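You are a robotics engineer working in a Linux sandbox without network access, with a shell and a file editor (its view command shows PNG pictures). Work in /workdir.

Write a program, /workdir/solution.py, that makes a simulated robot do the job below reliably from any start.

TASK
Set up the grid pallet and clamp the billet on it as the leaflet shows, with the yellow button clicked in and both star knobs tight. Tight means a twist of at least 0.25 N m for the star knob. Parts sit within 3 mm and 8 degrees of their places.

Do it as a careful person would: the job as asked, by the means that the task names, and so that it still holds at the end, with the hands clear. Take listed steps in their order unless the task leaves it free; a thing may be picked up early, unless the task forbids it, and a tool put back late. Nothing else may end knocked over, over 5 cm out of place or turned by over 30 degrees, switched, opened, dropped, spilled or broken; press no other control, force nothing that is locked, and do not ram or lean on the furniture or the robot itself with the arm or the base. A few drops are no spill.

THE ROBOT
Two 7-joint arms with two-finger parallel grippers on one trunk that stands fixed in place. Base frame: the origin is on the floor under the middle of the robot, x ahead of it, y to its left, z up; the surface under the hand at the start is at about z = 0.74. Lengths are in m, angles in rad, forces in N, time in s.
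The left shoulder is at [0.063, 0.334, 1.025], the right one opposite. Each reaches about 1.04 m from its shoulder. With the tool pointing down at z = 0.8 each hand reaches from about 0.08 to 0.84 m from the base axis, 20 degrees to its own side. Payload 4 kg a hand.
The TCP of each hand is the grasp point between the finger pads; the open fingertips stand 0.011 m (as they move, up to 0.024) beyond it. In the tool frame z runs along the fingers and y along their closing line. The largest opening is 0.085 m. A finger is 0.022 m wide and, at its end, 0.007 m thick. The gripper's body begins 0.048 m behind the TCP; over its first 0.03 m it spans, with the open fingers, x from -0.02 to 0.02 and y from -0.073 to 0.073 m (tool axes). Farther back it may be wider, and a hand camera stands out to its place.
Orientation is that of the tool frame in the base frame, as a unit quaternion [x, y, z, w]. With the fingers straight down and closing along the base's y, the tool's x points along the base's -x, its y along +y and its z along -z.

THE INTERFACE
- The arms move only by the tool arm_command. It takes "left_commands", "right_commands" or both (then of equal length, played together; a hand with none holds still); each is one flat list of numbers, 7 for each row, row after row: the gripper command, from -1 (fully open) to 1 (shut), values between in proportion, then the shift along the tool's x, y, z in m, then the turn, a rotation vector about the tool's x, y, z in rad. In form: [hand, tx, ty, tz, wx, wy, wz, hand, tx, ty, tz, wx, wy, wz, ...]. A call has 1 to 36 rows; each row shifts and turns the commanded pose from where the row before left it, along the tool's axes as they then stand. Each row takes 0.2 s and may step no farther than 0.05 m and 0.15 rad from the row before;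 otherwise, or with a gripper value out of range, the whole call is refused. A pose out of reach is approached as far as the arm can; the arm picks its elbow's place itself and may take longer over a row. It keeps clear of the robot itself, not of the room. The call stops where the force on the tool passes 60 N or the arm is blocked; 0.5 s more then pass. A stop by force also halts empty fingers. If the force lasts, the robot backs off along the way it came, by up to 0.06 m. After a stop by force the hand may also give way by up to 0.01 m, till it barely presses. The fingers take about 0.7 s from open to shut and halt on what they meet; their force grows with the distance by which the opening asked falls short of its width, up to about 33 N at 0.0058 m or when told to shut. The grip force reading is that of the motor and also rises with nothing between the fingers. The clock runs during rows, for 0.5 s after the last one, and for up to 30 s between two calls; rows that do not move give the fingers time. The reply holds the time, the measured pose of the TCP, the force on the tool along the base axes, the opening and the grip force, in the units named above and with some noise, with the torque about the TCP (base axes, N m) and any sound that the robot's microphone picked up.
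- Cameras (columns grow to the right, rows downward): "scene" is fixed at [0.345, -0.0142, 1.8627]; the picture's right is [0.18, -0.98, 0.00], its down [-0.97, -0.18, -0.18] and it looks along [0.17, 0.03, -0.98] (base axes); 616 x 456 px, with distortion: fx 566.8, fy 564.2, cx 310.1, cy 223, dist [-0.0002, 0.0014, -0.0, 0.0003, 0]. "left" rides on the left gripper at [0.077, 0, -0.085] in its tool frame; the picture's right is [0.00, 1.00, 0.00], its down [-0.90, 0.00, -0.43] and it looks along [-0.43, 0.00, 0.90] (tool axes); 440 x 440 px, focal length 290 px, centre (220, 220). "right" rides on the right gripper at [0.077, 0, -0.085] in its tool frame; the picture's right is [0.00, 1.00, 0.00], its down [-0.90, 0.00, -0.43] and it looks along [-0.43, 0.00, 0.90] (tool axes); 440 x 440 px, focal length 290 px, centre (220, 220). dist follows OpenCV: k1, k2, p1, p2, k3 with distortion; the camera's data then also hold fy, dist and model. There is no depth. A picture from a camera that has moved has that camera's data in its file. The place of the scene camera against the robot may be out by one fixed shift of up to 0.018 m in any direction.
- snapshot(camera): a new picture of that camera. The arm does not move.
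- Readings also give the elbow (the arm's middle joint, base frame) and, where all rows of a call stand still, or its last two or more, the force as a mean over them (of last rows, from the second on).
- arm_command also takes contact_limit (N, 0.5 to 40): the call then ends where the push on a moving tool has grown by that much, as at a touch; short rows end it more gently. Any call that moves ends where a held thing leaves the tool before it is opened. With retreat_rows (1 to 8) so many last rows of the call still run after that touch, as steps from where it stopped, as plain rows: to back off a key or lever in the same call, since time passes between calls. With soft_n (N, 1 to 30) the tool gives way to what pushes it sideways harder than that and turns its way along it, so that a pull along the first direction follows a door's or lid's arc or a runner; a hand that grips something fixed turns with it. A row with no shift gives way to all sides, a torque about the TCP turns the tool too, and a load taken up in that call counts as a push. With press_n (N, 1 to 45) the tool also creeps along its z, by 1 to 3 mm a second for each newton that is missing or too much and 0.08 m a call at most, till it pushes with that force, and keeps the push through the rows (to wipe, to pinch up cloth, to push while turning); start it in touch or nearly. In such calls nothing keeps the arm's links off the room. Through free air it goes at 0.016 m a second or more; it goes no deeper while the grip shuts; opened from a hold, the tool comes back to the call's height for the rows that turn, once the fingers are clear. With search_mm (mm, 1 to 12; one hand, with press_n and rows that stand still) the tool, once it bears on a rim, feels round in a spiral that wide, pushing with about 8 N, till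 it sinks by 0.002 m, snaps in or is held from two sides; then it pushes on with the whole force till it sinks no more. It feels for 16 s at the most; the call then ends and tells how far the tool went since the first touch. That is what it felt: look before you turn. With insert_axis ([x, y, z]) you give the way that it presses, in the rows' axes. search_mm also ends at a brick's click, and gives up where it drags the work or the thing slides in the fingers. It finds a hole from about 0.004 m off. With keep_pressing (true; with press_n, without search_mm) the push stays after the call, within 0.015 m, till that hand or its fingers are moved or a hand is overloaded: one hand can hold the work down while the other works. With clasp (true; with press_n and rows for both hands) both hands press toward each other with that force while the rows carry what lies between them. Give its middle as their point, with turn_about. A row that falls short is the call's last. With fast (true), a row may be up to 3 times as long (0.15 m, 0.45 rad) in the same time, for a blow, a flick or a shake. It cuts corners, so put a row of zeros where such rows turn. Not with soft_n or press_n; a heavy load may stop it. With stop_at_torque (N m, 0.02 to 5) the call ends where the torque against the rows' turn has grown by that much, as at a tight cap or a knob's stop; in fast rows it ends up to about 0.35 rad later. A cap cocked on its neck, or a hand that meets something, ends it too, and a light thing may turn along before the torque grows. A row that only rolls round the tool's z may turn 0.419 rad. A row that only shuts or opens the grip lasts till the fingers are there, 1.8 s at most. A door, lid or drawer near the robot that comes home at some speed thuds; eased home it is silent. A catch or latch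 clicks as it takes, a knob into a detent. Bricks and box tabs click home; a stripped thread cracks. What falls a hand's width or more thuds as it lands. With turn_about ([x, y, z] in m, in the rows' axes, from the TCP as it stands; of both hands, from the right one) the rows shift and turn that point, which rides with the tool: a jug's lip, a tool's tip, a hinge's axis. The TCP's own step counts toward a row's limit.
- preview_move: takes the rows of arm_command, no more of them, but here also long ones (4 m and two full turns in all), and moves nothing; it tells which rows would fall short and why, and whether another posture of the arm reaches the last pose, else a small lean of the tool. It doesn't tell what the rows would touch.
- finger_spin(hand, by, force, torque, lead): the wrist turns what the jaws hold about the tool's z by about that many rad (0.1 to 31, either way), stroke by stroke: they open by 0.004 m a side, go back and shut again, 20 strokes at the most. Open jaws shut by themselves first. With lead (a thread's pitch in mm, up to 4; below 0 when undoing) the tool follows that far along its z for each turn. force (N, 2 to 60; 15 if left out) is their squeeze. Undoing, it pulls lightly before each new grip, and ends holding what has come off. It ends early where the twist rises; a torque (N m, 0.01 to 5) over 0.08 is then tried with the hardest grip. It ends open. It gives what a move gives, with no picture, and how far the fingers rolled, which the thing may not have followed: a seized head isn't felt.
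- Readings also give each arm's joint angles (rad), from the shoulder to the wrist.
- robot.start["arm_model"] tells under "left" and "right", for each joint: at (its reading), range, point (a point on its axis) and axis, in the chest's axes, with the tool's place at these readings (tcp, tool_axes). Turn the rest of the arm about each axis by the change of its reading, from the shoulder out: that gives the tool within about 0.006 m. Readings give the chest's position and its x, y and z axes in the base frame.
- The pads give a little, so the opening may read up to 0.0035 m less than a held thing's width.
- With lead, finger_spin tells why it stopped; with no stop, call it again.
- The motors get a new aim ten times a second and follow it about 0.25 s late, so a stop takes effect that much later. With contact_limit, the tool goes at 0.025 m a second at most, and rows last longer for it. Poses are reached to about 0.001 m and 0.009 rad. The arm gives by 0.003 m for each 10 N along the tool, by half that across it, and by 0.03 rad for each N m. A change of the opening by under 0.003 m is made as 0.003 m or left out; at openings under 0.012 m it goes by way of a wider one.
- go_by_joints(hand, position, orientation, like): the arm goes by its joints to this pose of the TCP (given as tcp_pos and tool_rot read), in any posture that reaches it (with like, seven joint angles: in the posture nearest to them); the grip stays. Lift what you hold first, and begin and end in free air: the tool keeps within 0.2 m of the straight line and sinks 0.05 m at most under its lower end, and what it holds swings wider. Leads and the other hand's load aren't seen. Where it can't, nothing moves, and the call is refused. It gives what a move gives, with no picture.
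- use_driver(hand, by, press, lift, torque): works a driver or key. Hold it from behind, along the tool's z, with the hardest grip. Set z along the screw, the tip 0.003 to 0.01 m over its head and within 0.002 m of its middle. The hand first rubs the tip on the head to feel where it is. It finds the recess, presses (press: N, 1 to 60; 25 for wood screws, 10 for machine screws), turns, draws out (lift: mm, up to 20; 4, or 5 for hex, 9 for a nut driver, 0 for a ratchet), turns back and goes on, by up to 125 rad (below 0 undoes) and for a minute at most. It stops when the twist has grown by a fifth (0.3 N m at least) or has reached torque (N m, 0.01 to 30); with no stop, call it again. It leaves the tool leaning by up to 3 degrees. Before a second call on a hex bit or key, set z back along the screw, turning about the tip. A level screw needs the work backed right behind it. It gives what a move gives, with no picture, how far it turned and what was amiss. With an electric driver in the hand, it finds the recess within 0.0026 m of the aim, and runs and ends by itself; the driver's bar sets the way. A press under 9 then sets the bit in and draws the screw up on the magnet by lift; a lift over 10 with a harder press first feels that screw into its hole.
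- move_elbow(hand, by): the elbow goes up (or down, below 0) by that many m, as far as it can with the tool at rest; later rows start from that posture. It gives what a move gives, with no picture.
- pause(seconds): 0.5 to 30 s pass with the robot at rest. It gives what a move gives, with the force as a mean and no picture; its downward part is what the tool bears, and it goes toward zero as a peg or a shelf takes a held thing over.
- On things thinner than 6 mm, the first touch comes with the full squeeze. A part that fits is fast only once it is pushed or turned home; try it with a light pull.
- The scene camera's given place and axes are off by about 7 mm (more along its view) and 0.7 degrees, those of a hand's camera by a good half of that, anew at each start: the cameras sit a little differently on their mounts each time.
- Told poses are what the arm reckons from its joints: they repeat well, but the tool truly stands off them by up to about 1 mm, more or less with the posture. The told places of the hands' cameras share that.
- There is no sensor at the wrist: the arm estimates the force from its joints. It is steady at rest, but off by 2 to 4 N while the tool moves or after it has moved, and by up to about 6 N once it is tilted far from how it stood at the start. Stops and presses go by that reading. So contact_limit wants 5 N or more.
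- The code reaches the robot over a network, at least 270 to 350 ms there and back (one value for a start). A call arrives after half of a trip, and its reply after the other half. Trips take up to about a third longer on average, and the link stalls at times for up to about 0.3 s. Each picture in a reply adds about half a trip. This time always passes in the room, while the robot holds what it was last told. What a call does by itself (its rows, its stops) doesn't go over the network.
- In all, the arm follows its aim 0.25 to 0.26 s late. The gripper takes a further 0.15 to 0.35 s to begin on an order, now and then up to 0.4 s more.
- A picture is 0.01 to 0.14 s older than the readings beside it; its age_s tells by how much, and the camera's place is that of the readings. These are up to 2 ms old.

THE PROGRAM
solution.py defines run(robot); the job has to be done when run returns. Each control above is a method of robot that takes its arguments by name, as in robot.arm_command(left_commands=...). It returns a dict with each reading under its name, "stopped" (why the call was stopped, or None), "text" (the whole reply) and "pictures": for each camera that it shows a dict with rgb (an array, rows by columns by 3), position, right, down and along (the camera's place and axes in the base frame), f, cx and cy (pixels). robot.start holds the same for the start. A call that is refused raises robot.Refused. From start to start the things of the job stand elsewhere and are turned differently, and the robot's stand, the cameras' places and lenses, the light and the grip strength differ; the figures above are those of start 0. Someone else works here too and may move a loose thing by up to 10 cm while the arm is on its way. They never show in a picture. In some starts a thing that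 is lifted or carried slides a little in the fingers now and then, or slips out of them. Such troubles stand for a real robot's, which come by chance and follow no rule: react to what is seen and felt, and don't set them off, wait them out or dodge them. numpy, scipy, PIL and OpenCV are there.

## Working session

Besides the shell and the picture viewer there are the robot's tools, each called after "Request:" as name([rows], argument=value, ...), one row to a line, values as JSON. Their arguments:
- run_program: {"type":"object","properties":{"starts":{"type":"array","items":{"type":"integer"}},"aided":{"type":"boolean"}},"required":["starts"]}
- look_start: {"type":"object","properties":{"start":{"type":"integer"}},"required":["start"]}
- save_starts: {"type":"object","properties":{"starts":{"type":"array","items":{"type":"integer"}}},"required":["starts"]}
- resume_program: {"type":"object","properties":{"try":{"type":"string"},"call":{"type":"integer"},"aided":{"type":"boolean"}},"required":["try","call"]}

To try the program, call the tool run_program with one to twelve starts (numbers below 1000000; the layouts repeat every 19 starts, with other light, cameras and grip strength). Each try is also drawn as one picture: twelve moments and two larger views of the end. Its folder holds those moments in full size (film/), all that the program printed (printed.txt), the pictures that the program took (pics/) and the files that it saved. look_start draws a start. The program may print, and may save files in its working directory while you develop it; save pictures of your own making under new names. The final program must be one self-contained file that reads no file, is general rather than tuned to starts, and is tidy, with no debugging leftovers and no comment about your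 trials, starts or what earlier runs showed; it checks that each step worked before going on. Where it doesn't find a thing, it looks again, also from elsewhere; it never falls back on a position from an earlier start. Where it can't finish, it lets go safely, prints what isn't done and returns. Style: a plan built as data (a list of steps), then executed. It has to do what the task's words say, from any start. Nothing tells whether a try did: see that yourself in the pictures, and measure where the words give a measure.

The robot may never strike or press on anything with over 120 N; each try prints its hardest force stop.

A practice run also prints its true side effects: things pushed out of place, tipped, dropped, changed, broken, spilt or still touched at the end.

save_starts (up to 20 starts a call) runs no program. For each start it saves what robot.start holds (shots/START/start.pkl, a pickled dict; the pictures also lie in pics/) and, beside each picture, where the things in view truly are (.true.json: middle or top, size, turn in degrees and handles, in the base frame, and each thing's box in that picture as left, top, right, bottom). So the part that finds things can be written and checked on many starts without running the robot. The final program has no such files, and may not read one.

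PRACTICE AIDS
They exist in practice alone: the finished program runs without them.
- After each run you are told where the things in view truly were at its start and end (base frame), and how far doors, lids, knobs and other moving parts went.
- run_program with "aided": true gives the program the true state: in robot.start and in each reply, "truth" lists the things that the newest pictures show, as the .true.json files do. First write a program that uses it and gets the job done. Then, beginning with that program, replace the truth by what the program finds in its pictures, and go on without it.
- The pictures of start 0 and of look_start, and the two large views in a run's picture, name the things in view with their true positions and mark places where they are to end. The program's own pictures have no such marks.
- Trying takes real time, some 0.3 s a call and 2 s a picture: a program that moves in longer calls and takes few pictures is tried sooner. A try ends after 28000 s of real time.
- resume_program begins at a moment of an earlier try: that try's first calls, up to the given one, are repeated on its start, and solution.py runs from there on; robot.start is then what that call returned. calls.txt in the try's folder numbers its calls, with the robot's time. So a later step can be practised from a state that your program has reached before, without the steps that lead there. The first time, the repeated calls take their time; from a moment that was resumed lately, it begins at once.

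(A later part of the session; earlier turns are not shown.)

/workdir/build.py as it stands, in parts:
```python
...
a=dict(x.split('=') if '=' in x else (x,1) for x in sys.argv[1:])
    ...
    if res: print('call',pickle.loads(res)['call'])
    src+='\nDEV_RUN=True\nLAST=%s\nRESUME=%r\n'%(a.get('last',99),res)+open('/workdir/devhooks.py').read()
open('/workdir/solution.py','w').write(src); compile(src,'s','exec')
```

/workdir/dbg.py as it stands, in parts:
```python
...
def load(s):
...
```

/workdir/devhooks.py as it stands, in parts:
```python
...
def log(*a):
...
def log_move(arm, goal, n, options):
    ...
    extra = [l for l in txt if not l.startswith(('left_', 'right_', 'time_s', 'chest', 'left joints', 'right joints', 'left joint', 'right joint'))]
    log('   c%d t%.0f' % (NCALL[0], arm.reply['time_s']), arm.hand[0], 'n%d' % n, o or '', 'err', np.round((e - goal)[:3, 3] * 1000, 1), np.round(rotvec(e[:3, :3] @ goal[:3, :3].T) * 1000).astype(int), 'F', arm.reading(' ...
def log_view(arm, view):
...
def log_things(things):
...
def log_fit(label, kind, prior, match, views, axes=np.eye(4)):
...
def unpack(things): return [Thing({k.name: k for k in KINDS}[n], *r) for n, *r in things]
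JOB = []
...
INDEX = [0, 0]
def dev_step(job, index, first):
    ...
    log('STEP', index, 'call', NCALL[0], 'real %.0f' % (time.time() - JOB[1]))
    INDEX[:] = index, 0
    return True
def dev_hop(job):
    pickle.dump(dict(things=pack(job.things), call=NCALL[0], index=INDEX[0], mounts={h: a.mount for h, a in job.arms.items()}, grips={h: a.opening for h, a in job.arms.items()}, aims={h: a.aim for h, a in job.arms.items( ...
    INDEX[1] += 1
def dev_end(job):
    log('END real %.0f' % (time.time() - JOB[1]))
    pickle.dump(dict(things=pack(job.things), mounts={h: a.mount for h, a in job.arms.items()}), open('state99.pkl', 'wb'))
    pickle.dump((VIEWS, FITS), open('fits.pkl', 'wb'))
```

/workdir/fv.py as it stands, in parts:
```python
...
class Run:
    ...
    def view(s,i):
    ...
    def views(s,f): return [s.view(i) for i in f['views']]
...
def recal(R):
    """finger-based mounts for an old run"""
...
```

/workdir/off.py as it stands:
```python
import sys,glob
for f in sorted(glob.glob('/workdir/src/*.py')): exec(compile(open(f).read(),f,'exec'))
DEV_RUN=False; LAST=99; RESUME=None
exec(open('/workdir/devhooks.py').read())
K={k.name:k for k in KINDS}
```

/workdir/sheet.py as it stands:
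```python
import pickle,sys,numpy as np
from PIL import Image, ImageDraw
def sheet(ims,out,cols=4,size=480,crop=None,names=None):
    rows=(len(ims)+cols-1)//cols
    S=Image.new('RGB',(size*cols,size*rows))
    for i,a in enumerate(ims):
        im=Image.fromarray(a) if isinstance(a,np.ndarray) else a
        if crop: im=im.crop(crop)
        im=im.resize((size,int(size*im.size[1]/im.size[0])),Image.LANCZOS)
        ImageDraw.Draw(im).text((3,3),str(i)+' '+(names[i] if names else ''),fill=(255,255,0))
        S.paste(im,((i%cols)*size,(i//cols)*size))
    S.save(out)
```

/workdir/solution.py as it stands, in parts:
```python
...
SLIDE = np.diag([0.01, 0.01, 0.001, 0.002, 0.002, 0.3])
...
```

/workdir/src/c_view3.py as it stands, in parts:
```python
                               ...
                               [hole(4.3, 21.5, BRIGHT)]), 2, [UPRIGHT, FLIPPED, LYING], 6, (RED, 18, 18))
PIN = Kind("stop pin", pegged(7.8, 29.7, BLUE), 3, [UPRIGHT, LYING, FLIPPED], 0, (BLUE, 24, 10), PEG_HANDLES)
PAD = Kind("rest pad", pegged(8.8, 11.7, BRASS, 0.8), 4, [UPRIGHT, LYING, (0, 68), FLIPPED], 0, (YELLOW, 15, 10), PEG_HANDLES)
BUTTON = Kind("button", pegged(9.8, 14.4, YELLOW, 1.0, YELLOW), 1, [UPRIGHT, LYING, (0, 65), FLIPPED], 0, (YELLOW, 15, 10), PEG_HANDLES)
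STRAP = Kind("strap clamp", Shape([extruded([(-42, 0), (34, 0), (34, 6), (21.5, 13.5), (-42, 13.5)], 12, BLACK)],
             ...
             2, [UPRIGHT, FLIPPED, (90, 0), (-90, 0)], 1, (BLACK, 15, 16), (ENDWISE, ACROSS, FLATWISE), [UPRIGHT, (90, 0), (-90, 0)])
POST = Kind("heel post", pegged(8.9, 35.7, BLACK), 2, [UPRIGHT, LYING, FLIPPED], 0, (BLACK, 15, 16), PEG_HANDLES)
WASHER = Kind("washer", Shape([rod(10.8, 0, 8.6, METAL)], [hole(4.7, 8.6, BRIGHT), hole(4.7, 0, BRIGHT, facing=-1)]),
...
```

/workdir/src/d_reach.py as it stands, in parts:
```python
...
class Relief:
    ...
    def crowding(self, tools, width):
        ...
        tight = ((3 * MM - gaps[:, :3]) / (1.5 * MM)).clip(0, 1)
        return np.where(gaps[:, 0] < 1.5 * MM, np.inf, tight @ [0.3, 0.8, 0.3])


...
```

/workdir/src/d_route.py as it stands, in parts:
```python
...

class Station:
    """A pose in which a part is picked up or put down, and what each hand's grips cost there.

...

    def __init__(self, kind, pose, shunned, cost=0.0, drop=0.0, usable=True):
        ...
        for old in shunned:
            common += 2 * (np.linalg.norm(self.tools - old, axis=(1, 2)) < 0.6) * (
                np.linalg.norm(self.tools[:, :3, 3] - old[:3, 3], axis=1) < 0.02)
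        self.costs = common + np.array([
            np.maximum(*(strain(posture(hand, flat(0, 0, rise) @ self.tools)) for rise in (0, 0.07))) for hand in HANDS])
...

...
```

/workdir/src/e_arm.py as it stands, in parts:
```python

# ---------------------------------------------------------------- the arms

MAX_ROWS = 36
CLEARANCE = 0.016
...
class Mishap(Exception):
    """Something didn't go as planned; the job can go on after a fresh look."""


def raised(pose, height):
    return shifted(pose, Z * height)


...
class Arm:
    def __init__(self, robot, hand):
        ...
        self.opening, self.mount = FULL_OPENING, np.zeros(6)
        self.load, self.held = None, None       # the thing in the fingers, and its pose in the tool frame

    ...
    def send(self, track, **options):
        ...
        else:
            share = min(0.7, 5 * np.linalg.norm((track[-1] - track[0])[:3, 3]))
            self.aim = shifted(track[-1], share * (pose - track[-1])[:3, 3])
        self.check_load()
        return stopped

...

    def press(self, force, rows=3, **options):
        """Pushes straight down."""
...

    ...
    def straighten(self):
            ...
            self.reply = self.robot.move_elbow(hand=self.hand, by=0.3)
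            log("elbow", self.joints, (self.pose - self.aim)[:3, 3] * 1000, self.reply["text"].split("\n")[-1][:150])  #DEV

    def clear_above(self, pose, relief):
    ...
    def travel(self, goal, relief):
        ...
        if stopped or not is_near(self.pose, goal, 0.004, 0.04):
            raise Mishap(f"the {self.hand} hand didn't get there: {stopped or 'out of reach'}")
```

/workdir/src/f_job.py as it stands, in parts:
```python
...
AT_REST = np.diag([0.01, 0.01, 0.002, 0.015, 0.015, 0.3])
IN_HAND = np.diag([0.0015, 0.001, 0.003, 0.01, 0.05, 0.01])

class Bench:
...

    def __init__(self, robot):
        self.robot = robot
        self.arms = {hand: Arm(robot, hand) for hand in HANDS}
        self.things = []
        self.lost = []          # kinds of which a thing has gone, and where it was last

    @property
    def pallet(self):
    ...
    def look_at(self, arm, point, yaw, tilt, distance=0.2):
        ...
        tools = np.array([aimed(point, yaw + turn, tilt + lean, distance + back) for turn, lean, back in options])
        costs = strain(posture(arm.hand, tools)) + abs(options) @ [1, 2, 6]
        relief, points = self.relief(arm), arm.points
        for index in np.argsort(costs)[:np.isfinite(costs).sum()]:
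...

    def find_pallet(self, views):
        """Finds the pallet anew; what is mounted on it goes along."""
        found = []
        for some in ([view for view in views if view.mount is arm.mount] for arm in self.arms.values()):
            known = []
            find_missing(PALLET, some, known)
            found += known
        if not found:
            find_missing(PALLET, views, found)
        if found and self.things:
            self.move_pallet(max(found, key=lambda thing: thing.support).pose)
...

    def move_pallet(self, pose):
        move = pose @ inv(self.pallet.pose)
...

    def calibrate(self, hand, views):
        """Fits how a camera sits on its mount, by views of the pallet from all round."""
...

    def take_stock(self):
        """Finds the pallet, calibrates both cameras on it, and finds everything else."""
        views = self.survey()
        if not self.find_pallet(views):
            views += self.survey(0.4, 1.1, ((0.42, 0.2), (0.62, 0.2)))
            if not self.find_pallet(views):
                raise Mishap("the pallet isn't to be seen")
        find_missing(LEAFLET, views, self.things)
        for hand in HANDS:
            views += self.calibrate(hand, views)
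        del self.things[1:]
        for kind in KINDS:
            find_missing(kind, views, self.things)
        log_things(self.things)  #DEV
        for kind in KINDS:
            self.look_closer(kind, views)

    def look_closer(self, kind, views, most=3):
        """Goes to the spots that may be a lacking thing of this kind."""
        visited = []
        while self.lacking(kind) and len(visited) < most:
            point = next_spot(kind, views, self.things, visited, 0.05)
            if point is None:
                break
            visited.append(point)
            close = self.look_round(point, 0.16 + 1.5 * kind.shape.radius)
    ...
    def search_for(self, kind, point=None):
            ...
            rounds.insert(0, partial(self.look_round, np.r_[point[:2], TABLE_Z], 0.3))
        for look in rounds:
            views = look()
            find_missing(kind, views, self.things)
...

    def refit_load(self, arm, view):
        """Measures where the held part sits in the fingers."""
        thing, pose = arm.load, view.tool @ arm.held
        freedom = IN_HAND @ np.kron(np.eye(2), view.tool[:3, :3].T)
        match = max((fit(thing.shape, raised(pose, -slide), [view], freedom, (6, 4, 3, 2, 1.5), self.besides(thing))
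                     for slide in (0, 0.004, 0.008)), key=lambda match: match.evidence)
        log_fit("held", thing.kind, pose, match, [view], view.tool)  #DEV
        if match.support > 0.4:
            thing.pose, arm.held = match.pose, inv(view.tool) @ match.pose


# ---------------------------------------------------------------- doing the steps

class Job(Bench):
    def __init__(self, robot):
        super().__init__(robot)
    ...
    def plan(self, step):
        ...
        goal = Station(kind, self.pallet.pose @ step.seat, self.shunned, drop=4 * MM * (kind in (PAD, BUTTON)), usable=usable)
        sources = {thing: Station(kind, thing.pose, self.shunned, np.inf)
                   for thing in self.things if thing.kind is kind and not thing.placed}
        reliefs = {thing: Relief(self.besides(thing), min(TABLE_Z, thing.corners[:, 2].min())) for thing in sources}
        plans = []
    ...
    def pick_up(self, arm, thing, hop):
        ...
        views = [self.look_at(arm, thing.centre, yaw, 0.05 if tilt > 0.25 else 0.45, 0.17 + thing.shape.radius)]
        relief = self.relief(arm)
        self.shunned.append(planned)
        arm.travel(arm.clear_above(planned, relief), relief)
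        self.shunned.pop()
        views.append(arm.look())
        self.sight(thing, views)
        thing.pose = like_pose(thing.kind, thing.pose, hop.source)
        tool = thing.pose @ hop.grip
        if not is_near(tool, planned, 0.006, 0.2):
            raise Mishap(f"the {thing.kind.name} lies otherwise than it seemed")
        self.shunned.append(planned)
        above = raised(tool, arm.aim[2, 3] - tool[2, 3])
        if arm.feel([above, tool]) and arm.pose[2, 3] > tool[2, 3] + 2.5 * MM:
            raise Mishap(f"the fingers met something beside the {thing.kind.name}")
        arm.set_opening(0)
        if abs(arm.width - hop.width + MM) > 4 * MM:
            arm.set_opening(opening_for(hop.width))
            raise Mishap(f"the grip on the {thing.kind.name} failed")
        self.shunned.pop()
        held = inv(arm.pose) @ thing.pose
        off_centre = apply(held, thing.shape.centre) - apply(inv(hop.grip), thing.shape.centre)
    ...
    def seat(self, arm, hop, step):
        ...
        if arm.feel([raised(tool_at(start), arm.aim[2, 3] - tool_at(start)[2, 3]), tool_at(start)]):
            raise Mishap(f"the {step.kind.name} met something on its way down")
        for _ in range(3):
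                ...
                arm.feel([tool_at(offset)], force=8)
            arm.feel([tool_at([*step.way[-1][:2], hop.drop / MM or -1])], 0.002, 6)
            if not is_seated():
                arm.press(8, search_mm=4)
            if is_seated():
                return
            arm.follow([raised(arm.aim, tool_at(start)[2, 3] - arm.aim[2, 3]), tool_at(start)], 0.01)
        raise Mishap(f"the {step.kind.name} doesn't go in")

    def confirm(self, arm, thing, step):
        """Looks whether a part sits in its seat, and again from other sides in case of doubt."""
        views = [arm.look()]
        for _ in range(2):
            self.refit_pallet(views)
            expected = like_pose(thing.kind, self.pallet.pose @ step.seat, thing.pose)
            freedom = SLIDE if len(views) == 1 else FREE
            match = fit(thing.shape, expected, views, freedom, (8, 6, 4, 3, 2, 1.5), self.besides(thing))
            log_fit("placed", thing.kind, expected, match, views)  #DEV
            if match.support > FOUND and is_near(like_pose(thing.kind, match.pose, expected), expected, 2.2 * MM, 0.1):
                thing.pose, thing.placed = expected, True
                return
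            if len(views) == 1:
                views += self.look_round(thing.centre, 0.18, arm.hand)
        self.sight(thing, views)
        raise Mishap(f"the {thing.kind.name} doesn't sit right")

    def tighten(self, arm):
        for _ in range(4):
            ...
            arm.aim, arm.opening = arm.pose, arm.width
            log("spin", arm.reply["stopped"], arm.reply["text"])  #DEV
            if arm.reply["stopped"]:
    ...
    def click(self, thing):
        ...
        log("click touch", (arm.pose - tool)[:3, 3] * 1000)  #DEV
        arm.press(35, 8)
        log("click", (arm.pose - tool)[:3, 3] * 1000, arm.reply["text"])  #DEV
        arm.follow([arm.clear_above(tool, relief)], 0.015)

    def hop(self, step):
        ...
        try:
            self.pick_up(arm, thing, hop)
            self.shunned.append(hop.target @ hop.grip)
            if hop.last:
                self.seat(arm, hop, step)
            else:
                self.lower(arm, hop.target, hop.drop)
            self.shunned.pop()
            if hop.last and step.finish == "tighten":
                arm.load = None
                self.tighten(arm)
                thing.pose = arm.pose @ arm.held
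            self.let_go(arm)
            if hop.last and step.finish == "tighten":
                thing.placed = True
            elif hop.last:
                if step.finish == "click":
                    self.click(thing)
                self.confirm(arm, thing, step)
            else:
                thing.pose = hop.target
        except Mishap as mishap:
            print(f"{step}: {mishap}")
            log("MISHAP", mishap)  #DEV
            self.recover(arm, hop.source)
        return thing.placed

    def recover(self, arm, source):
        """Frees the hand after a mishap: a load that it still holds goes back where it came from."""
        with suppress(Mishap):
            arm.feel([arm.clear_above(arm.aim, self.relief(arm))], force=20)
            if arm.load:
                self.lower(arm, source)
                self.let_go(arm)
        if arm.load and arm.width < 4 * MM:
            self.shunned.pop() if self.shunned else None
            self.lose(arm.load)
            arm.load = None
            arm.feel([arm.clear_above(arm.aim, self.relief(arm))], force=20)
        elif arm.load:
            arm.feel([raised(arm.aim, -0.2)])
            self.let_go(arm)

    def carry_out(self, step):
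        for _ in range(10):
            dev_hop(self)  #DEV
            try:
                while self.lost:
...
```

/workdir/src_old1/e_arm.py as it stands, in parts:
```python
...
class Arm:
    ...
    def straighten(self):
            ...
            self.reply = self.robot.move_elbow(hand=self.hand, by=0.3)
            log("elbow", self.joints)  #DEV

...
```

View /workdir/v/a.png

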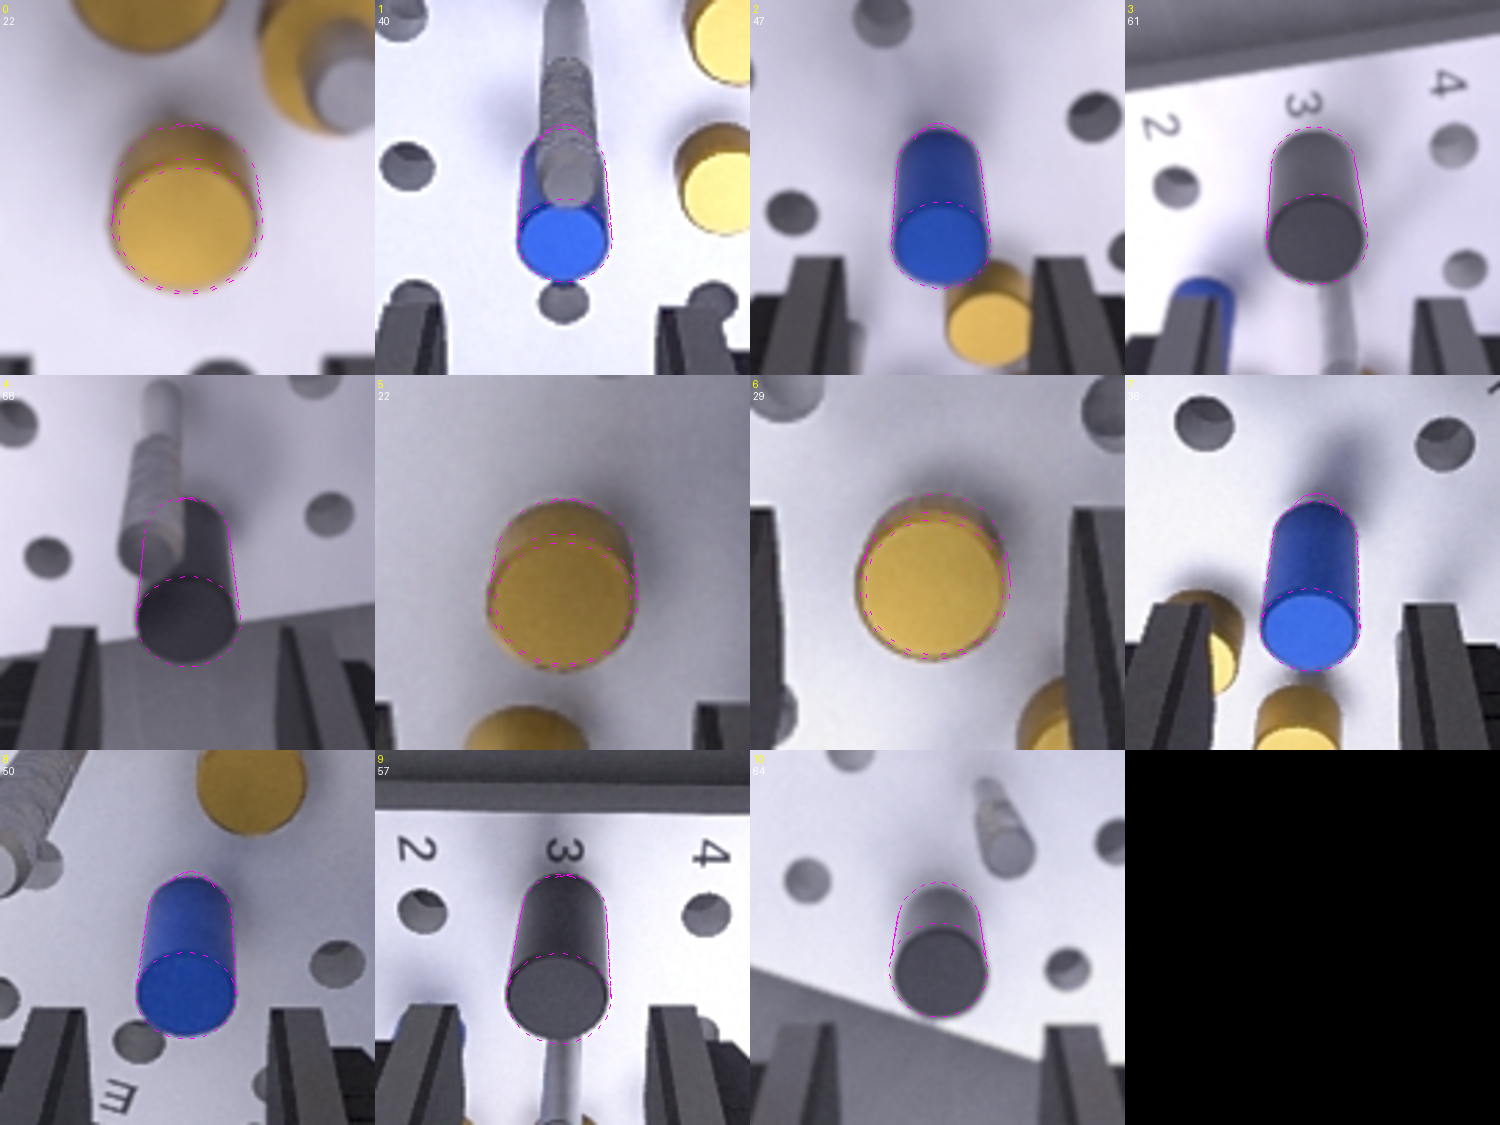

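```bash
cd /workdir; export OMP_NUM_THREADS=1 OPENBLAS_NUM_THREADS=1; cat > t11.py <<'E'
from fv import *
cases={}
for s in (0,1,2,4):
    R=Run('013_start%d'%s); recal(R)
    for n,f in enumerate(R.F):
        if f['kind']=='pallet': pal=f['pose']; continue
        if n>70 or (s in(0,2) and n>16): continue
        V=R.views(f)
        if f['label']=='placed':
            V=V[-3:]
            P=fit(PALLET.shape,pal,V,ON_TABLE,(10,7,5,3,2,1.5)).pose; e=P@inv(pal)@f['prior']
            cases.setdefault(f['kind'],[]).append(('p',V,e,[Thing(PALLET,P)]))
        if f['label']=='sight' and f['pose'][2,2]>.99 and f['pose'][2,3]<0.755:
            e=f['pose'].copy(); e[2,3]=.751; cases.setdefault(f['kind'],[]).append(('s',V[-1:],e,[]))
for name,paint,R0,H in (('rest pad',BRASS,9,12),('stop pin',BLUE,8,30),('heel post',BLACK,9,36)):
    for r,h,c in ((R0-.2,H-.3,0),(R0-.1,H,.6),(R0,H,.6),(R0,H,1),(R0+.1,H,.6),(R0+.1,H,1),(R0+.2,H,.8)):
        sh=pegged(r,h,paint,c); o={'p':[],'s':[]}
        for t,V,e,ot in cases[name]:
            M=fit(sh,e,V,FREE*[1,1,2,.1,.1,1],others=ot); o[t].append(((M.pose-e)[2,3]*1000,M.support))
        print(name,r,h,c,*[(t,len(a),np.median(a,0).round(2),np.std(a,0)[0].round(1)) for t,a in o.items()])
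E
python3 t11.py
```

```text
rest pad 8.8 11.7 0 ('p', 14, array([1.  , 0.64]), np.float64(2.2)) ('s', 11, array([-3.21,  0.7 ]), np.float64(3.5))
rest pad 8.9 12 0.6 ('p', 14, array([2.4 , 0.61]), np.float64(1.4)) ('s', 11, array([-2.49,  0.73]), np.float64(1.9))
rest pad 9 12 0.6 ('p', 14, array([1.68, 0.6 ]), np.float64(1.5)) ('s', 11, array([-3.83,  0.73]), np.float64(2.1))
rest pad 9 12 1 ('p', 14, array([2.24, 0.59]), np.float64(1.2)) ('s', 11, array([-0.17,  0.69]), np.float64(1.3))
rest pad 9.1 12 0.6 ('p', 14, array([0.87, 0.6 ]), np.float64(1.6)) ('s', 11, array([-5.16,  0.73]), np.float64(2.2))
rest pad 9.1 12 1 ('p', 14, array([1.8 , 0.59]), np.float64(1.1)) ('s', 11, array([-1.51,  0.68]), np.float64(1.4))
rest pad 9.2 12 0.8 ('p', 14, array([0.54, 0.6 ]), np.float64(1.3)) ('s', 11, array([-4.57,  0.72]), np.float64(1.8))
stop pin 7.8 29.7 0 ('p', 6, array([-1.12,  0.73]), np.float64(0.8)) ('s', 6, array([-1.42,  0.8 ]), np.float64(0.3))
stop pin 7.9 30 0.6 ('p', 6, array([-2.49,  0.75]), np.float64(0.9)) ('s', 6, array([-2.15,  0.8 ]), np.float64(0.3))
stop pin 8 30 0.6 ('p', 6, array([-3.88,  0.75]), np.float64(1.0)) ('s', 6, array([-2.96,  0.8 ]), np.float64(0.2))
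stop pin 8 30 1 ('p', 6, array([-3.46,  0.75]), np.float64(0.9)) ('s', 6, array([-2.31,  0.8 ]), np.float64(0.3))
stop pin 8.1 30 0.6 ('p', 6, array([-5.01,  0.74]), np.float64(1.0)) ('s', 6, array([-4.11,  0.8 ]), np.float64(0.2))
stop pin 8.1 30 1 ('p', 6, array([-4.47,  0.74]), np.float64(0.9)) ('s', 6, array([-3.22,  0.8 ]), np.float64(0.2))
stop pin 8.2 30 0.8 ('p', 6, array([-5.93,  0.74]), np.float64(0.9)) ('s', 6, array([-4.56,  0.8 ]), np.float64(0.3))
heel post 8.8 35.7 0 ('p', 4, array([-1.12,  0.78]), np.float64(0.9)) ('s', 4, array([-0.42,  0.79]), np.float64(0.6))
heel post 8.9 36 0.6 ('p', 4, array([-2.48,  0.76]), np.float64(0.7)) ('s', 4, array([-1.06,  0.81]), np.float64(0.4))
heel post 9 36 0.6 ('p', 4, array([-3.67,  0.76]), np.float64(0.8)) ('s', 4, array([-2.37,  0.8 ]), np.float64(0.4))
heel post 9 36 1 ('p', 4, array([-3.23,  0.75]), np.float64(0.9)) ('s', 4, array([-1.56,  0.79]), np.float64(0.6))
heel post 9.1 36 0.6 ('p', 4, array([-4.8 ,  0.75]), np.float64(0.7)) ('s', 4, array([-3.34,  0.79]), np.float64(0.5))
heel post 9.1 36 1 ('p', 4, array([-4.49,  0.75]), np.float64(1.0)) ('s', 4, array([-2.25,  0.78]), np.float64(0.7))
heel post 9.2 36 0.8 ('p', 4, array([-5.86,  0.75]), np.float64(0.7)) ('s', 4, array([-3.69,  0.78]), np.float64(0.7))
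```

```bash
cd /workdir; export OMP_NUM_THREADS=1 OPENBLAS_NUM_THREADS=1; cat > ed.py <<'E'
def sub(f,a,b):
    f='/workdir/src/'+f if not f.startswith('/') else f
    s=open(f).read(); assert s.count(a)==1,(f,s.count(a),a); open(f,'w').write(s.replace(a,b))
def cut(f,a,b,new):
    f='/workdir/src/'+f if not f.startswith('/') else f
    s=open(f).read(); i=s.index(a); j=s.index(b,i+1) if b else len(s); open(f,'w').write(s[:i]+new+s[j:])
E
python3 - <<'E'
from ed import *
sub('c_view3.py','pegged(8.8, 11.7, BRASS, 0.8)','pegged(9.0, 12, BRASS, 1.0)')
sub('c_view3.py','pegged(7.8, 29.7, BLUE)','pegged(7.75, 30, BLUE, 0.8)')
sub('c_view3.py','pegged(8.9, 35.7, BLACK)','pegged(8.8, 36, BLACK, 0.8)')
sub('c_view3.py','pegged(9.8, 14.4, YELLOW, 1.0, YELLOW)','pegged(9.8, 14.8, YELLOW, 1.0, YELLOW)')
sub('d_reach.py','''        return np.where(gaps[:, 0] < 1.5 * MM, np.inf, tight @ [0.3, 0.8, 0.3])''','''        blind = self.gaps(tools, np.linspace(0.25, 0.9, 16)[:, None] * CAMERA[:3, 3])[:, 1] < 0
        return np.where(gaps[:, 0] < 1.5 * MM, np.inf, tight @ [0.3, 0.8, 0.3] + 0.6 * blind)''')
sub('d_route.py','''            common += 2 * (np.linalg.norm(self.tools - old, axis=(1, 2)) < 0.6) * (
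                np.linalg.norm(self.tools[:, :3, 3] - old[:3, 3], axis=1) < 0.02)
''','''            common += 2 * alike(self.tools, old)
''')
sub('d_route.py','''class Station:''','''def alike(tools, tool):
    """Which poses of the tool are much like that one, but for their height."""
    apart = tools - tool
    return (np.linalg.norm(apart[:, :3, :3], axis=(1, 2)) < 0.6) & (np.linalg.norm(apart[:, :2, 3], axis=1) < 0.02)


class Station:''')
sub('e_arm.py','''after a fresh look."""
''','''after a fresh look."""

    def __init__(self, what, tool=None):
        super().__init__(what)
        self.tool = tool        # the pose of the tool that is to blame, if any
''')
sub('e_arm.py','''            share = min(0.7, 5 * np.linalg.norm((track[-1] - track[0])[:3, 3]))
            self.aim = shifted(track[-1], share * (pose - track[-1])[:3, 3])
''','''            self.aim = shifted(track[-1], 0.6 * (track[-1] is not track[0]) * (pose - track[-1])[:3, 3])
        self.snapped |= "heard: snap" in self.reply["text"]
''')
sub('e_arm.py','''        self.load, self.held = None, None ''','''        self.snapped = False
        self.load, self.held = None, None ''')
sub('e_arm.py','''    def press(self''','''    def home_in(self, goal, tolerance=0.5 * MM):
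        """Takes up what friction leaves between the tool and a goal that it has gone to."""
        for _ in range(5):
            if np.linalg.norm((self.pose - goal)[:2, 3]) > tolerance:
                self.follow([goal])

    def press(self''')
sub('e_arm.py','''{stopped or 'out of reach'}")''','''{stopped or 'out of reach'}", goal)''')
sub('e_arm.py','''            log("elbow", self.joints, (self.pose - self.aim)[:3, 3] * 1000, self.reply["text"].split("\\n")[-1][:150])  #DEV''','''            log("elbow", self.joints)  #DEV''')
F='f_job.py'
sub(F,'IN_HAND = np.diag([0.0015, 0.001, 0.003, 0.01, 0.05, 0.01])','IN_HAND = np.diag([0.0012, 0.0008, 0.0008, 0.01, 0.04, 0.01])')
sub(F,'''        self.lost = []          # kinds of which a thing has gone, and where it was last
''','''        self.lost = []          # kinds of which a thing has gone, and where it was last
        self.shunned = []       # poses of the tool that have failed
''')
sub(F,'''    def __init__(self, robot):
        super().__init__(robot)
        self.shunned = []       # poses of the tool that have failed

''','')
sub(F,'''abs(options) @ [1, 2, 6]
''','''abs(options) @ [1, 2, 6] + sum(2 * alike(tools, old) for old in self.shunned)
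''')
cut(F,'    def find_pallet','    def move_pallet','''    def find_pallet(self, views):
        """Finds the pallet anew; what is mounted on it goes along."""
        found = []
        find_missing(PALLET, views, found)
        if found and self.things:
            self.move_pallet(found[0].pose)
        self.things = self.things or found
        return bool(found)

''')
cut(F,'    def calibrate','    def look_closer','''    def take_stock(self):
        """Calibrates both cameras on the fingers and the pallet, and finds everything."""
        views = self.survey()
        for arm in self.arms.values():
            fit_mount([view for view in views if view.mount is arm.mount])
        if not self.find_pallet(views):
            views += self.survey(0.4, 1.1, ((0.42, 0.2), (0.62, 0.2)))
            if not self.find_pallet(views):
                raise Mishap("the pallet isn't to be seen")
        find_missing(LEAFLET, views, self.things)
        views += self.look_round(self.pallet.centre, 0.27)
        for arm in sorted(self.arms.values(), key=lambda arm: arm.mount is views[-1].mount):
            own = [view for view in views if view.mount is arm.mount]
            log("fingers", arm.hand, arm.mount * 1000)  #DEV
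            self.pallet.pose = fit(PALLET.shape, self.pallet.pose, own, ON_TABLE, (6, 4, 3, 2, 1.5),
                                   mount=arm.mount, fingers=view_of_fingers(own)).pose
            log("calibrated", arm.hand, arm.mount * 1000, self.pallet.pose[:3, 3] * 1000)  #DEV
        del self.things[1:]
        for kind in KINDS:
            find_missing(kind, views, self.things)
        log_things(self.things)  #DEV
        for kind in KINDS:
            self.look_closer(kind, views)

''')
sub(F,'''        for look in rounds:
''','''        for look in rounds if lacking else ():
''')
cut(F,'    def refit_load','\n\n# ------','''    def refit_load(self, arm, view):
        """Measures where the held part sits in the fingers; it may have slid down."""
        thing, pose, others = arm.load, view.tool @ arm.held, self.besides(arm.load)
        freedom = IN_HAND @ np.kron(np.eye(2), view.tool[:3, :3].T)
        match = fit(thing.shape, pose, [view], freedom, (5, 4, 3, 2, 1.5), others)
        if match.support < 0.55 or not is_near(match.pose, pose, 1.8 * MM, 0.06):
            log_fit("held first", thing.kind, pose, match, [view], view.tool)  #DEV
            freedom = np.r_[freedom, [[0, 0, 0.005, 0, 0, 0]], 4 * freedom[4:5]]
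            slid = [fit(thing.shape, raised(pose, -slide), [view], freedom, (6, 4, 3, 2, 1.5), others)
                    for slide in (0.001, 0.004, 0.007, 0.01)]
            match = max(match, *slid, key=lambda other: other.support + 0.04 * (other is not match) * is_moved)
        log_fit("held", thing.kind, pose, match, [view], view.tool)  #DEV
        if match.support > 0.4:
            thing.pose, arm.held = match.pose, inv(view.tool) @ match.pose
'''.replace('''            match = max(match, *slid, key=lambda other: other.support + 0.04 * (other is not match) * is_moved)
''','''            match = max(match, *slid, key=lambda other: other.support)
'''))
cut(F,'        relief = self.relief(arm)\n        self.shunned.append(planned)','        held = inv(arm.pose)','''        relief = self.relief(arm)
        arm.travel(arm.clear_above(planned, relief), relief)
        views.append(arm.look())
        self.sight(thing, views)
        thing.pose = like_pose(thing.kind, thing.pose, hop.source)
        tool = thing.pose @ hop.grip
        if not is_near(tool, planned, 0.006, 0.2):
            raise Mishap(f"the {thing.kind.name} lies otherwise than it seemed")
        over = raised(tool, thing.corners[:, 2].max() - apply(tool, arm.points)[:, 2].min() + 3 * MM)
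        if not arm.feel([raised(tool, arm.aim[2, 3] - tool[2, 3]), over]):
            arm.home_in(over, min(0.8 * MM, (arm.opening - hop.width) / 4))
            arm.feel([tool])
        if arm.pose[2, 3] > tool[2, 3] + 2.5 * MM:
            raise Mishap(f"the fingers met something beside the {thing.kind.name}", tool)
        arm.set_opening(0)
        if abs(arm.width - hop.width + MM) > 4 * MM:
            arm.set_opening(opening_for(hop.width))
            raise Mishap(f"the grip on the {thing.kind.name} failed", tool)
''')
sub(F,'''met something on its way down")''','''met something on its way down", arm.pose)''')
sub(F,'''            arm.feel([tool_at([*step.way[-1][:2], hop.drop / MM or -1])], 0.002, 6)
            if not is_seated():
                arm.press(8, search_mm=4)
''','''            if len(step.way) == 1:
                arm.home_in(tool_at(step.way[-1]))
            arm.feel([tool_at([*step.way[-1][:2], hop.drop / MM or -1])], 0.002, 6)
            if not is_seated():
                arm.press(12, 8)
            if not is_seated():
                arm.press(8, search_mm=3)
''')
sub(F,'''doesn't go in")''','''doesn't go in", arm.pose)''')
cut(F,'        views = [arm.look()]\n        for _ in range(2)','    def tighten','''        views = [arm.look()]
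        for freedom, tolerance in ((SLIDE, 2 * MM), (FREE, 3 * MM)):
            self.refit_pallet(views)
            expected = like_pose(thing.kind, self.pallet.pose @ step.seat, thing.pose)
            match = fit(thing.shape, expected, views, freedom, (8, 6, 4, 3, 2, 1.5), self.besides(thing))
            log_fit("placed", thing.kind, expected, match, views)  #DEV
            if match.support > 0.45 and is_near(like_pose(thing.kind, match.pose, expected), expected, tolerance, 0.1):
                thing.pose, thing.placed = expected, True
                return
            if freedom is SLIDE:
                views += self.look_round(thing.centre, 0.18, arm.hand)
        self.sight(thing, views)
        raise Mishap(f"the {thing.kind.name} doesn't sit right")

''')
sub(F,'''log("spin", arm.reply["stopped"], arm.reply["text"])  #DEV''','''log_move(arm, arm.aim, 0, {"spin": 1})  #DEV''')
sub(F,'''        arm.press(35, 8)
        log("click", (arm.pose - tool)[:3, 3] * 1000, arm.reply["text"])  #DEV
        arm.follow([arm.clear_above(tool, relief)], 0.015)
''','''        arm.press(35, 8)
        arm.follow([arm.clear_above(tool, relief)], 0.015)
        return arm
''')
cut(F,'        try:\n            self.pick_up','    def carry_out','''        try:
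            self.pick_up(arm, thing, hop)
            if hop.last:
                self.seat(arm, hop, step)
            else:
                self.lower(arm, hop.target, hop.drop)
            if hop.last and step.finish == "tighten":
                arm.load = None
                self.tighten(arm)
                thing.pose = arm.pose @ arm.held
            self.let_go(arm)
            if hop.last and step.finish == "tighten":
                thing.placed = True
            elif hop.last:
                if step.finish == "click":
                    arm = self.click(thing)
                self.confirm(arm, thing, step)
            else:
                thing.pose = hop.target
        except Mishap as mishap:
            self.note(step, mishap)
            self.recover(arm, hop.source)
        return thing.placed

    def note(self, step, mishap):
        print(f"{step}: {mishap}")
        log_mishap(mishap)  #DEV
        if mishap.tool is not None:
            self.shunned.append(mishap.tool)

    def recover(self, arm, source):
        """Frees the hand after a mishap: a load that it still holds goes back where it came from."""
        with suppress(Mishap):
            arm.feel([arm.clear_above(arm.aim, self.relief(arm))], force=20)
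            if arm.load:
                self.lower(arm, source)
                self.let_go(arm)
        if arm.load and arm.width < 4 * MM:
            self.lose(arm.load)
            arm.load = None
            arm.feel([arm.clear_above(arm.aim, self.relief(arm))], force=20)
        elif arm.load:
            arm.feel([raised(arm.aim, -0.2)])
            self.let_go(arm)

''')
sub(F,'''                print(f"{step}: {mishap}")
                log("MISHAP", mishap)  #DEV
''','''                self.note(step, mishap)
''')
sub(F,'''            dev_hop(self)  #DEV
            try:''','''            if dev_hop(self): return False  #DEV
            try:''')
D='/workdir/devhooks.py'
sub(D,'''    INDEX[1] += 1
''','''    INDEX[1] += 1
    return MISHAPS[0] >= MAXM or time.time() - JOB[1] > MAXT
MISHAPS = [0]
def log_mishap(m):
    log('MISHAP', m); MISHAPS[0] += 1
''')
sub(D,"INDEX[:] = index, 0","INDEX[:] = index, 0; MISHAPS[0] = 0")
sub('/workdir/build.py',"LAST=%s\\nRESUME=%r\\n'%(a.get('last',99),res)","LAST=%s\\nMAXM=%s\\nMAXT=%s\\nRESUME=%r\\n'%(a.get('last',99),a.get('maxm',4),a.get('maxt',1800),res)")
sub(D,"' | '.join(extra)[:300])","' | '.join(extra).replace('the force on the tool changed by as much as was asked','touch').split('; the commanded pose')[0].replace('stopped in row','row')[:400])")
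E
python3 build.py; python3 - <<'E'
from off import *
job=Job.__new__(Job); job.shunned=[]; job.lost=[]
job.things=unpack(pickle.load(open('runs/013_start0/state00b.pkl','rb'))['things'])
t=[t for t in job.things if t.kind is PAD]; log_things(t); print([x.pose[:3,3]-job.pallet.pose[:3,3] for x in t])
for th in t:
    st=Station(PAD,th.pose,[]); a=np.isfinite(st.picking).sum(); st.check(Relief(job.besides(th))); print(a,np.isfinite(st.picking).sum())
    g=Station(PAD,job.pallet.pose@PLAN[0].seat,[],drop=.004); g.check(Relief(job.besides(th))); print(' goal',np.isfinite(g.picking).sum(),np.isfinite(g.putting).sum())
E
```

```text
   rest pad [0.445 0.31  0.751] tilt 0 yaw 2 s0.80
   rest pad [0.577 0.039 0.767] tilt 0 yaw -107 s0.80
   rest pad [0.385 0.204 0.751] tilt 0 yaw -1 s0.76
   rest pad [0.394 0.394 0.751] tilt 0 yaw -0 s0.74
[array([-0.125,  0.301, -0.014]), array([0.008, 0.03 , 0.002]), array([-0.185,  0.195, -0.014]), array([-0.176,  0.385, -0.013])]
714 512
 goal 0 0
744 160
 goal 75 234
690 510
 goal 0 0
596 435
 goal 0 0
```

```bash
cd /workdir; export OMP_NUM_THREADS=1 OPENBLAS_NUM_THREADS=1; python3 - <<'E'
from ed import *
F='f_job.py'
sub(F,'''        sources = {thing: Station(kind, thing.pose, self.shunned, np.inf)
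                   for thing in self.things if thing.kind is kind and not thing.placed}
''','''        loose = [thing for thing in self.things if thing.kind is kind and not thing.placed]
        strays = [thing for thing in loose if self.pallet.holds(np.r_[thing.centre[:2], TABLE_Z + 0.01], 0)]
        sources = {thing: Station(kind, thing.pose, self.shunned, np.inf) for thing in strays[:1] or loose}
''')
E
python3 build.py maxm=3 maxt=1700
```

```text
(no output)
```

Request:
run_program(starts=[0,2,4,6])

```text
start 0: the program crashed; ended at 8 s after 3 calls; force stops 0; side effects: none; picture: runs/014_start0/film.png
truly, at the start (base frame, m): grid pallet middle [0.57, 0.009, 0.788], turned -105.0 degrees; rest pad middle [0.444, 0.309, 0.751], turned -152.0 degrees; rest pad middle [0.385, 0.203, 0.751], turned 70.0 degrees; rest pad middle [0.391, 0.249, 0.751], turned -21.0 degrees; rest pad middle [0.393, 0.394, 0.751], turned 76.0 degrees; stop pin middle [0.581, -0.217, 0.76], turned 178.0 degrees; stop pin middle [0.719, -0.412, 0.76], turned 161.0 degrees; stop pin middle [0.582, -0.419, 0.76], turned -60.0 degrees; heel post middle [0.463, 0.148, 0.749], turned 9.0 degrees; heel post middle [0.46, 0.418, 0.764], turned -143.0 degrees; aluminium billet middle [0.403, -0.045, 0.752], turned -93.0 degrees; side jaw middle [0.363, -0.151, 0.755], turned 7.0 degrees; strap clamp middle [0.661, 0.434, 0.747], turned 143.0 degrees; thick washer middle [0.381, 0.06, 0.744], turned 60.0 degrees; strap clamp middle [0.567, 0.435, 0.747], turned -175.0 degrees; thick washer middle [0.46, 0.182, 0.744], turned 54.0 degrees
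truly, at the end (base frame, m): grid pallet middle [0.57, 0.009, 0.788], turned -105.0 degrees; rest pad middle [0.444, 0.309, 0.751], turned -152.0 degrees; rest pad middle [0.385, 0.203, 0.751], turned 70.0 degrees; rest pad middle [0.391, 0.249, 0.751], turned -21.0 degrees; rest pad middle [0.393, 0.394, 0.751], turned 76.0 degrees; stop pin middle [0.581, -0.217, 0.76], turned 178.0 degrees; stop pin middle [0.719, -0.412, 0.76], turned 161.0 degrees; stop pin middle [0.582, -0.419, 0.76], turned -60.0 degrees; heel post middle [0.463, 0.148, 0.749], turned 9.0 degrees; heel post middle [0.46, 0.418, 0.764], turned -143.0 degrees; aluminium billet middle [0.403, -0.045, 0.752], turned -93.0 degrees; side jaw middle [0.363, -0.151, 0.755], turned 7.0 degrees; strap clamp middle [0.661, 0.434, 0.747], turned 143.0 degrees; thick washer middle [0.381, 0.06, 0.744], turned 60.0 degrees; strap clamp middle [0.567, 0.435, 0.747], turned -175.0 degrees; thick washer middle [0.46, 0.182, 0.744], turned 54.0 degrees
Traceback (most recent call last):
  File "solution.py", line 1580, in run
    job.take_stock()
    ~~~~~~~~~~~~~~^^
  File "solution.py", line 1262, in take_stock
    views = self.survey()
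  File "solution.py", line 1241, in survey
    views.append(arm.look())
                 ~~~~~~~~^^
  File "solution.py", line 1090, in look
    view = View(self.reply["pictures"][self.hand], self.pose, self.mount, self.width)
                                                   ^^^^^^^^^
  File "solution.py", line 1012, in pose
    return frame(Rotation.from_quat(self.reading("tool_rot")).as_matrix(), self.reading("tcp_pos"))
                                    ~~~~~~~~~~~~^^^^^^^^^^^^
  File "solution.py", line 1008, in reading
    return np.array(self.reply[f"{self.hand}_{name}"])
                    ~~~~~~~~~~^^^^^^^^^^^^^^^^^^^^^^^
KeyError: 'right_tool_rot'

start 2: the program crashed; ended at 8 s after 3 calls; force stops 0; side effects: none; picture: runs/014_start2/film.png
truly, at the start (base frame, m): grid pallet middle [0.569, -0.073, 0.788], turned -92.0 degrees; rest pad middle [0.435, 0.15, 0.751], turned -173.0 degrees; rest pad middle [0.484, 0.243, 0.751], turned 73.0 degrees; rest pad middle [0.34, 0.082, 0.751], turned -16.0 degrees; rest pad middle [0.402, 0.014, 0.751], turned 65.0 degrees; stop pin middle [0.351, -0.256, 0.76], turned -126.0 degrees; stop pin middle [0.689, -0.292, 0.76], turned -16.0 degrees; stop pin middle [0.6, -0.229, 0.76], turned 38.0 degrees; heel post middle [0.485, 0.297, 0.764], turned 37.0 degrees; heel post middle [0.339, 0.039, 0.764], turned -36.0 degrees; aluminium billet middle [0.397, -0.109, 0.752], turned -159.0 degrees; side jaw middle [0.738, -0.397, 0.755], turned -22.0 degrees; strap clamp middle [0.515, 0.113, 0.747], turned 120.0 degrees; thick washer middle [0.739, 0.208, 0.744], turned -58.0 degrees; strap clamp middle [0.811, 0.153, 0.747], turned 53.0 degrees; thick washer middle [0.543, 0.384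, 0.744], turned -60.0 degrees
truly, at the end (base frame, m): grid pallet middle [0.569, -0.073, 0.788], turned -92.0 degrees; rest pad middle [0.435, 0.15, 0.751], turned -173.0 degrees; rest pad middle [0.484, 0.243, 0.751], turned 73.0 degrees; rest pad middle [0.402, 0.014, 0.751], turned 65.0 degrees; stop pin middle [0.351, -0.256, 0.76], turned -126.0 degrees; stop pin middle [0.689, -0.292, 0.76], turned -16.0 degrees; stop pin middle [0.6, -0.229, 0.76], turned 38.0 degrees; heel post middle [0.485, 0.297, 0.764], turned 37.0 degrees; heel post middle [0.339, 0.039, 0.764], turned -36.0 degrees; aluminium billet middle [0.397, -0.109, 0.752], turned -159.0 degrees; side jaw middle [0.738, -0.397, 0.755], turned -22.0 degrees; strap clamp middle [0.515, 0.113, 0.747], turned 120.0 degrees; thick washer middle [0.739, 0.208, 0.744], turned -58.0 degrees; strap clamp middle [0.811, 0.153, 0.747], turned 53.0 degrees; thick washer middle [0.543, 0.384, 0.744], turned -60.0 degrees; star knob middle [0.706, -0.056, 0.751], turned -69.0 degrees
Traceback (most recent call last):
  File "solution.py", line 1580, in run
    job.take_stock()
    ~~~~~~~~~~~~~~^^
  File "solution.py", line 1262, in take_stock
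    views = self.survey()
  File "solution.py", line 1241, in survey
    views.append(arm.look())
                 ~~~~~~~~^^
  File "solution.py", line 1090, in look
    view = View(self.reply["pictures"][self.hand], self.pose, self.mount, self.width)
                                                   ^^^^^^^^^
  File "solution.py", line 1012, in pose
    return frame(Rotation.from_quat(self.reading("tool_rot")).as_matrix(), self.reading("tcp_pos"))
                                    ~~~~~~~~~~~~^^^^^^^^^^^^
  File "solution.py", line 1008, in reading
    return np.array(self.reply[f"{self.hand}_{name}"])
                    ~~~~~~~~~~^^^^^^^^^^^^^^^^^^^^^^^
KeyError: 'right_tool_rot'

start 4: the program crashed; ended at 8 s after 3 calls; force stops 0; side effects: none; picture: runs/014_start4/film.png
truly, at the start (base frame, m): grid pallet middle [0.663, -0.22, 0.788], turned 114.0 degrees; rest pad middle [0.61, 0.001, 0.751], turned 138.0 degrees; rest pad middle [0.584, 0.269, 0.751], turned -102.0 degrees; rest pad middle [0.503, -0.136, 0.751], turned 145.0 degrees; rest pad middle [0.577, 0.132, 0.751], turned 154.0 degrees; stop pin middle [0.548, -0.573, 0.76], turned -68.0 degrees; stop pin middle [0.691, -0.573, 0.76], turned 108.0 degrees; stop pin middle [0.432, -0.38, 0.76], turned 67.0 degrees; heel post middle [0.736, 0.217, 0.764], turned 33.0 degrees; heel post middle [0.41, -0.063, 0.764], turned 61.0 degrees; aluminium billet middle [0.479, -0.296, 0.752], turned 83.0 degrees; side jaw middle [0.595, -0.466, 0.756], turned 92.0 degrees; strap clamp middle [0.47, -0.017, 0.747], turned 175.0 degrees; thick washer middle [0.46, 0.047, 0.744], turned -103.0 degrees; strap clamp middle [0.403, -0.205, 0.747], turned 73.0 degrees; thick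 washer middle [0.725, -0.045, 0.744], turned -42.0 degrees
truly, at the end (base frame, m): grid pallet middle [0.663, -0.22, 0.788], turned 114.0 degrees; rest pad middle [0.61, 0.001, 0.751], turned 138.0 degrees; rest pad middle [0.584, 0.269, 0.751], turned -102.0 degrees; rest pad middle [0.503, -0.136, 0.751], turned 145.0 degrees; rest pad middle [0.577, 0.132, 0.751], turned 154.0 degrees; stop pin middle [0.548, -0.573, 0.76], turned -68.0 degrees; stop pin middle [0.691, -0.573, 0.76], turned 108.0 degrees; stop pin middle [0.432, -0.38, 0.76], turned 67.0 degrees; heel post middle [0.736, 0.217, 0.764], turned 33.0 degrees; heel post middle [0.41, -0.063, 0.764], turned 61.0 degrees; aluminium billet middle [0.479, -0.296, 0.752], turned 83.0 degrees; side jaw middle [0.595, -0.466, 0.756], turned 92.0 degrees; strap clamp middle [0.47, -0.017, 0.747], turned 175.0 degrees; thick washer middle [0.46, 0.047, 0.744], turned -103.0 degrees; strap clamp middle [0.403, -0.205, 0.747], turned 73.0 degrees; thick washer middle [0.725, -0.045, 0.744], turned -42.0 degrees
Traceback (most recent call last):
  File "solution.py", line 1580, in run
    job.take_stock()
    ~~~~~~~~~~~~~~^^
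  File "solution.py", line 1262, in take_stock
    views = self.survey()
  File "solution.py", line 1241, in survey
    views.append(arm.look())
                 ~~~~~~~~^^
  File "solution.py", line 1090, in look
    view = View(self.reply["pictures"][self.hand], self.pose, self.mount, self.width)
                                                   ^^^^^^^^^
  File "solution.py", line 1012, in pose
    return frame(Rotation.from_quat(self.reading("tool_rot")).as_matrix(), self.reading("tcp_pos"))
                                    ~~~~~~~~~~~~^^^^^^^^^^^^
  File "solution.py", line 1008, in reading
    return np.array(self.reply[f"{self.hand}_{name}"])
                    ~~~~~~~~~~^^^^^^^^^^^^^^^^^^^^^^^
KeyError: 'right_tool_rot'

start 6: the program crashed; ended at 8 s after 3 calls; force stops 0; side effects: none; picture: runs/014_start6/film.png
truly, at the start (base frame, m): grid pallet middle [0.482, -0.086, 0.788], turned -96.0 degrees; rest pad middle [0.549, 0.334, 0.751], turned 69.0 degrees; rest pad middle [0.358, 0.232, 0.751], turned 13.0 degrees; rest pad middle [0.436, 0.269, 0.751], turned -59.0 degrees; rest pad middle [0.544, 0.067, 0.751], turned 14.0 degrees; stop pin middle [0.627, -0.199, 0.76], turned -150.0 degrees; stop pin middle [0.533, -0.482, 0.76], turned 145.0 degrees; stop pin middle [0.609, -0.455, 0.76], turned -50.0 degrees; heel post middle [0.585, 0.126, 0.764], turned -19.0 degrees; heel post middle [0.595, 0.262, 0.764], turned 144.0 degrees; aluminium billet middle [0.302, -0.046, 0.752], turned 38.0 degrees; side jaw middle [0.378, -0.469, 0.755], turned -63.0 degrees; strap clamp middle [0.428, 0.189, 0.747], turned -97.0 degrees; thick washer middle [0.466, 0.355, 0.744], turned -94.0 degrees; strap clamp middle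 [0.331, 0.184, 0.747], turned 5.0 degrees; thick washer middle [0.693, 0.126, 0.744], turned -158.0 degrees
truly, at the end (base frame, m): grid pallet middle [0.482, -0.086, 0.788], turned -96.0 degrees; rest pad middle [0.549, 0.334, 0.751], turned 69.0 degrees; rest pad middle [0.358, 0.232, 0.751], turned 13.0 degrees; rest pad middle [0.436, 0.269, 0.751], turned -59.0 degrees; rest pad middle [0.544, 0.067, 0.751], turned 14.0 degrees; stop pin middle [0.627, -0.199, 0.76], turned -150.0 degrees; stop pin middle [0.533, -0.482, 0.76], turned 145.0 degrees; stop pin middle [0.609, -0.455, 0.76], turned -50.0 degrees; heel post middle [0.585, 0.126, 0.764], turned -19.0 degrees; heel post middle [0.595, 0.262, 0.764], turned 144.0 degrees; aluminium billet middle [0.302, -0.046, 0.752], turned 38.0 degrees; side jaw middle [0.378, -0.469, 0.755], turned -63.0 degrees; strap clamp middle [0.428, 0.189, 0.747], turned -97.0 degrees; thick washer middle [0.466, 0.355, 0.744], turned -94.0 degrees; strap clamp middle [0.331, 0.184, 0.747], turned 5.0 degrees; thick washer middle [0.693, 0.126, 0.744], turned -158.0 degrees
Traceback (most recent call last):
  File "solution.py", line 1580, in run
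    job.take_stock()
    ~~~~~~~~~~~~~~^^
  File "solution.py", line 1262, in take_stock
    views = self.survey()
  File "solution.py", line 1241, in survey
    views.append(arm.look())
                 ~~~~~~~~^^
  File "solution.py", line 1090, in look
    view = View(self.reply["pictures"][self.hand], self.pose, self.mount, self.width)
                                                   ^^^^^^^^^
  File "solution.py", line 1012, in pose
    return frame(Rotation.from_quat(self.reading("tool_rot")).as_matrix(), self.reading("tcp_pos"))
                                    ~~~~~~~~~~~~^^^^^^^^^^^^
  File "solution.py", line 1008, in reading
    return np.array(self.reply[f"{self.hand}_{name}"])
                    ~~~~~~~~~~^^^^^^^^^^^^^^^^^^^^^^^
KeyError: 'right_tool_rot'
```

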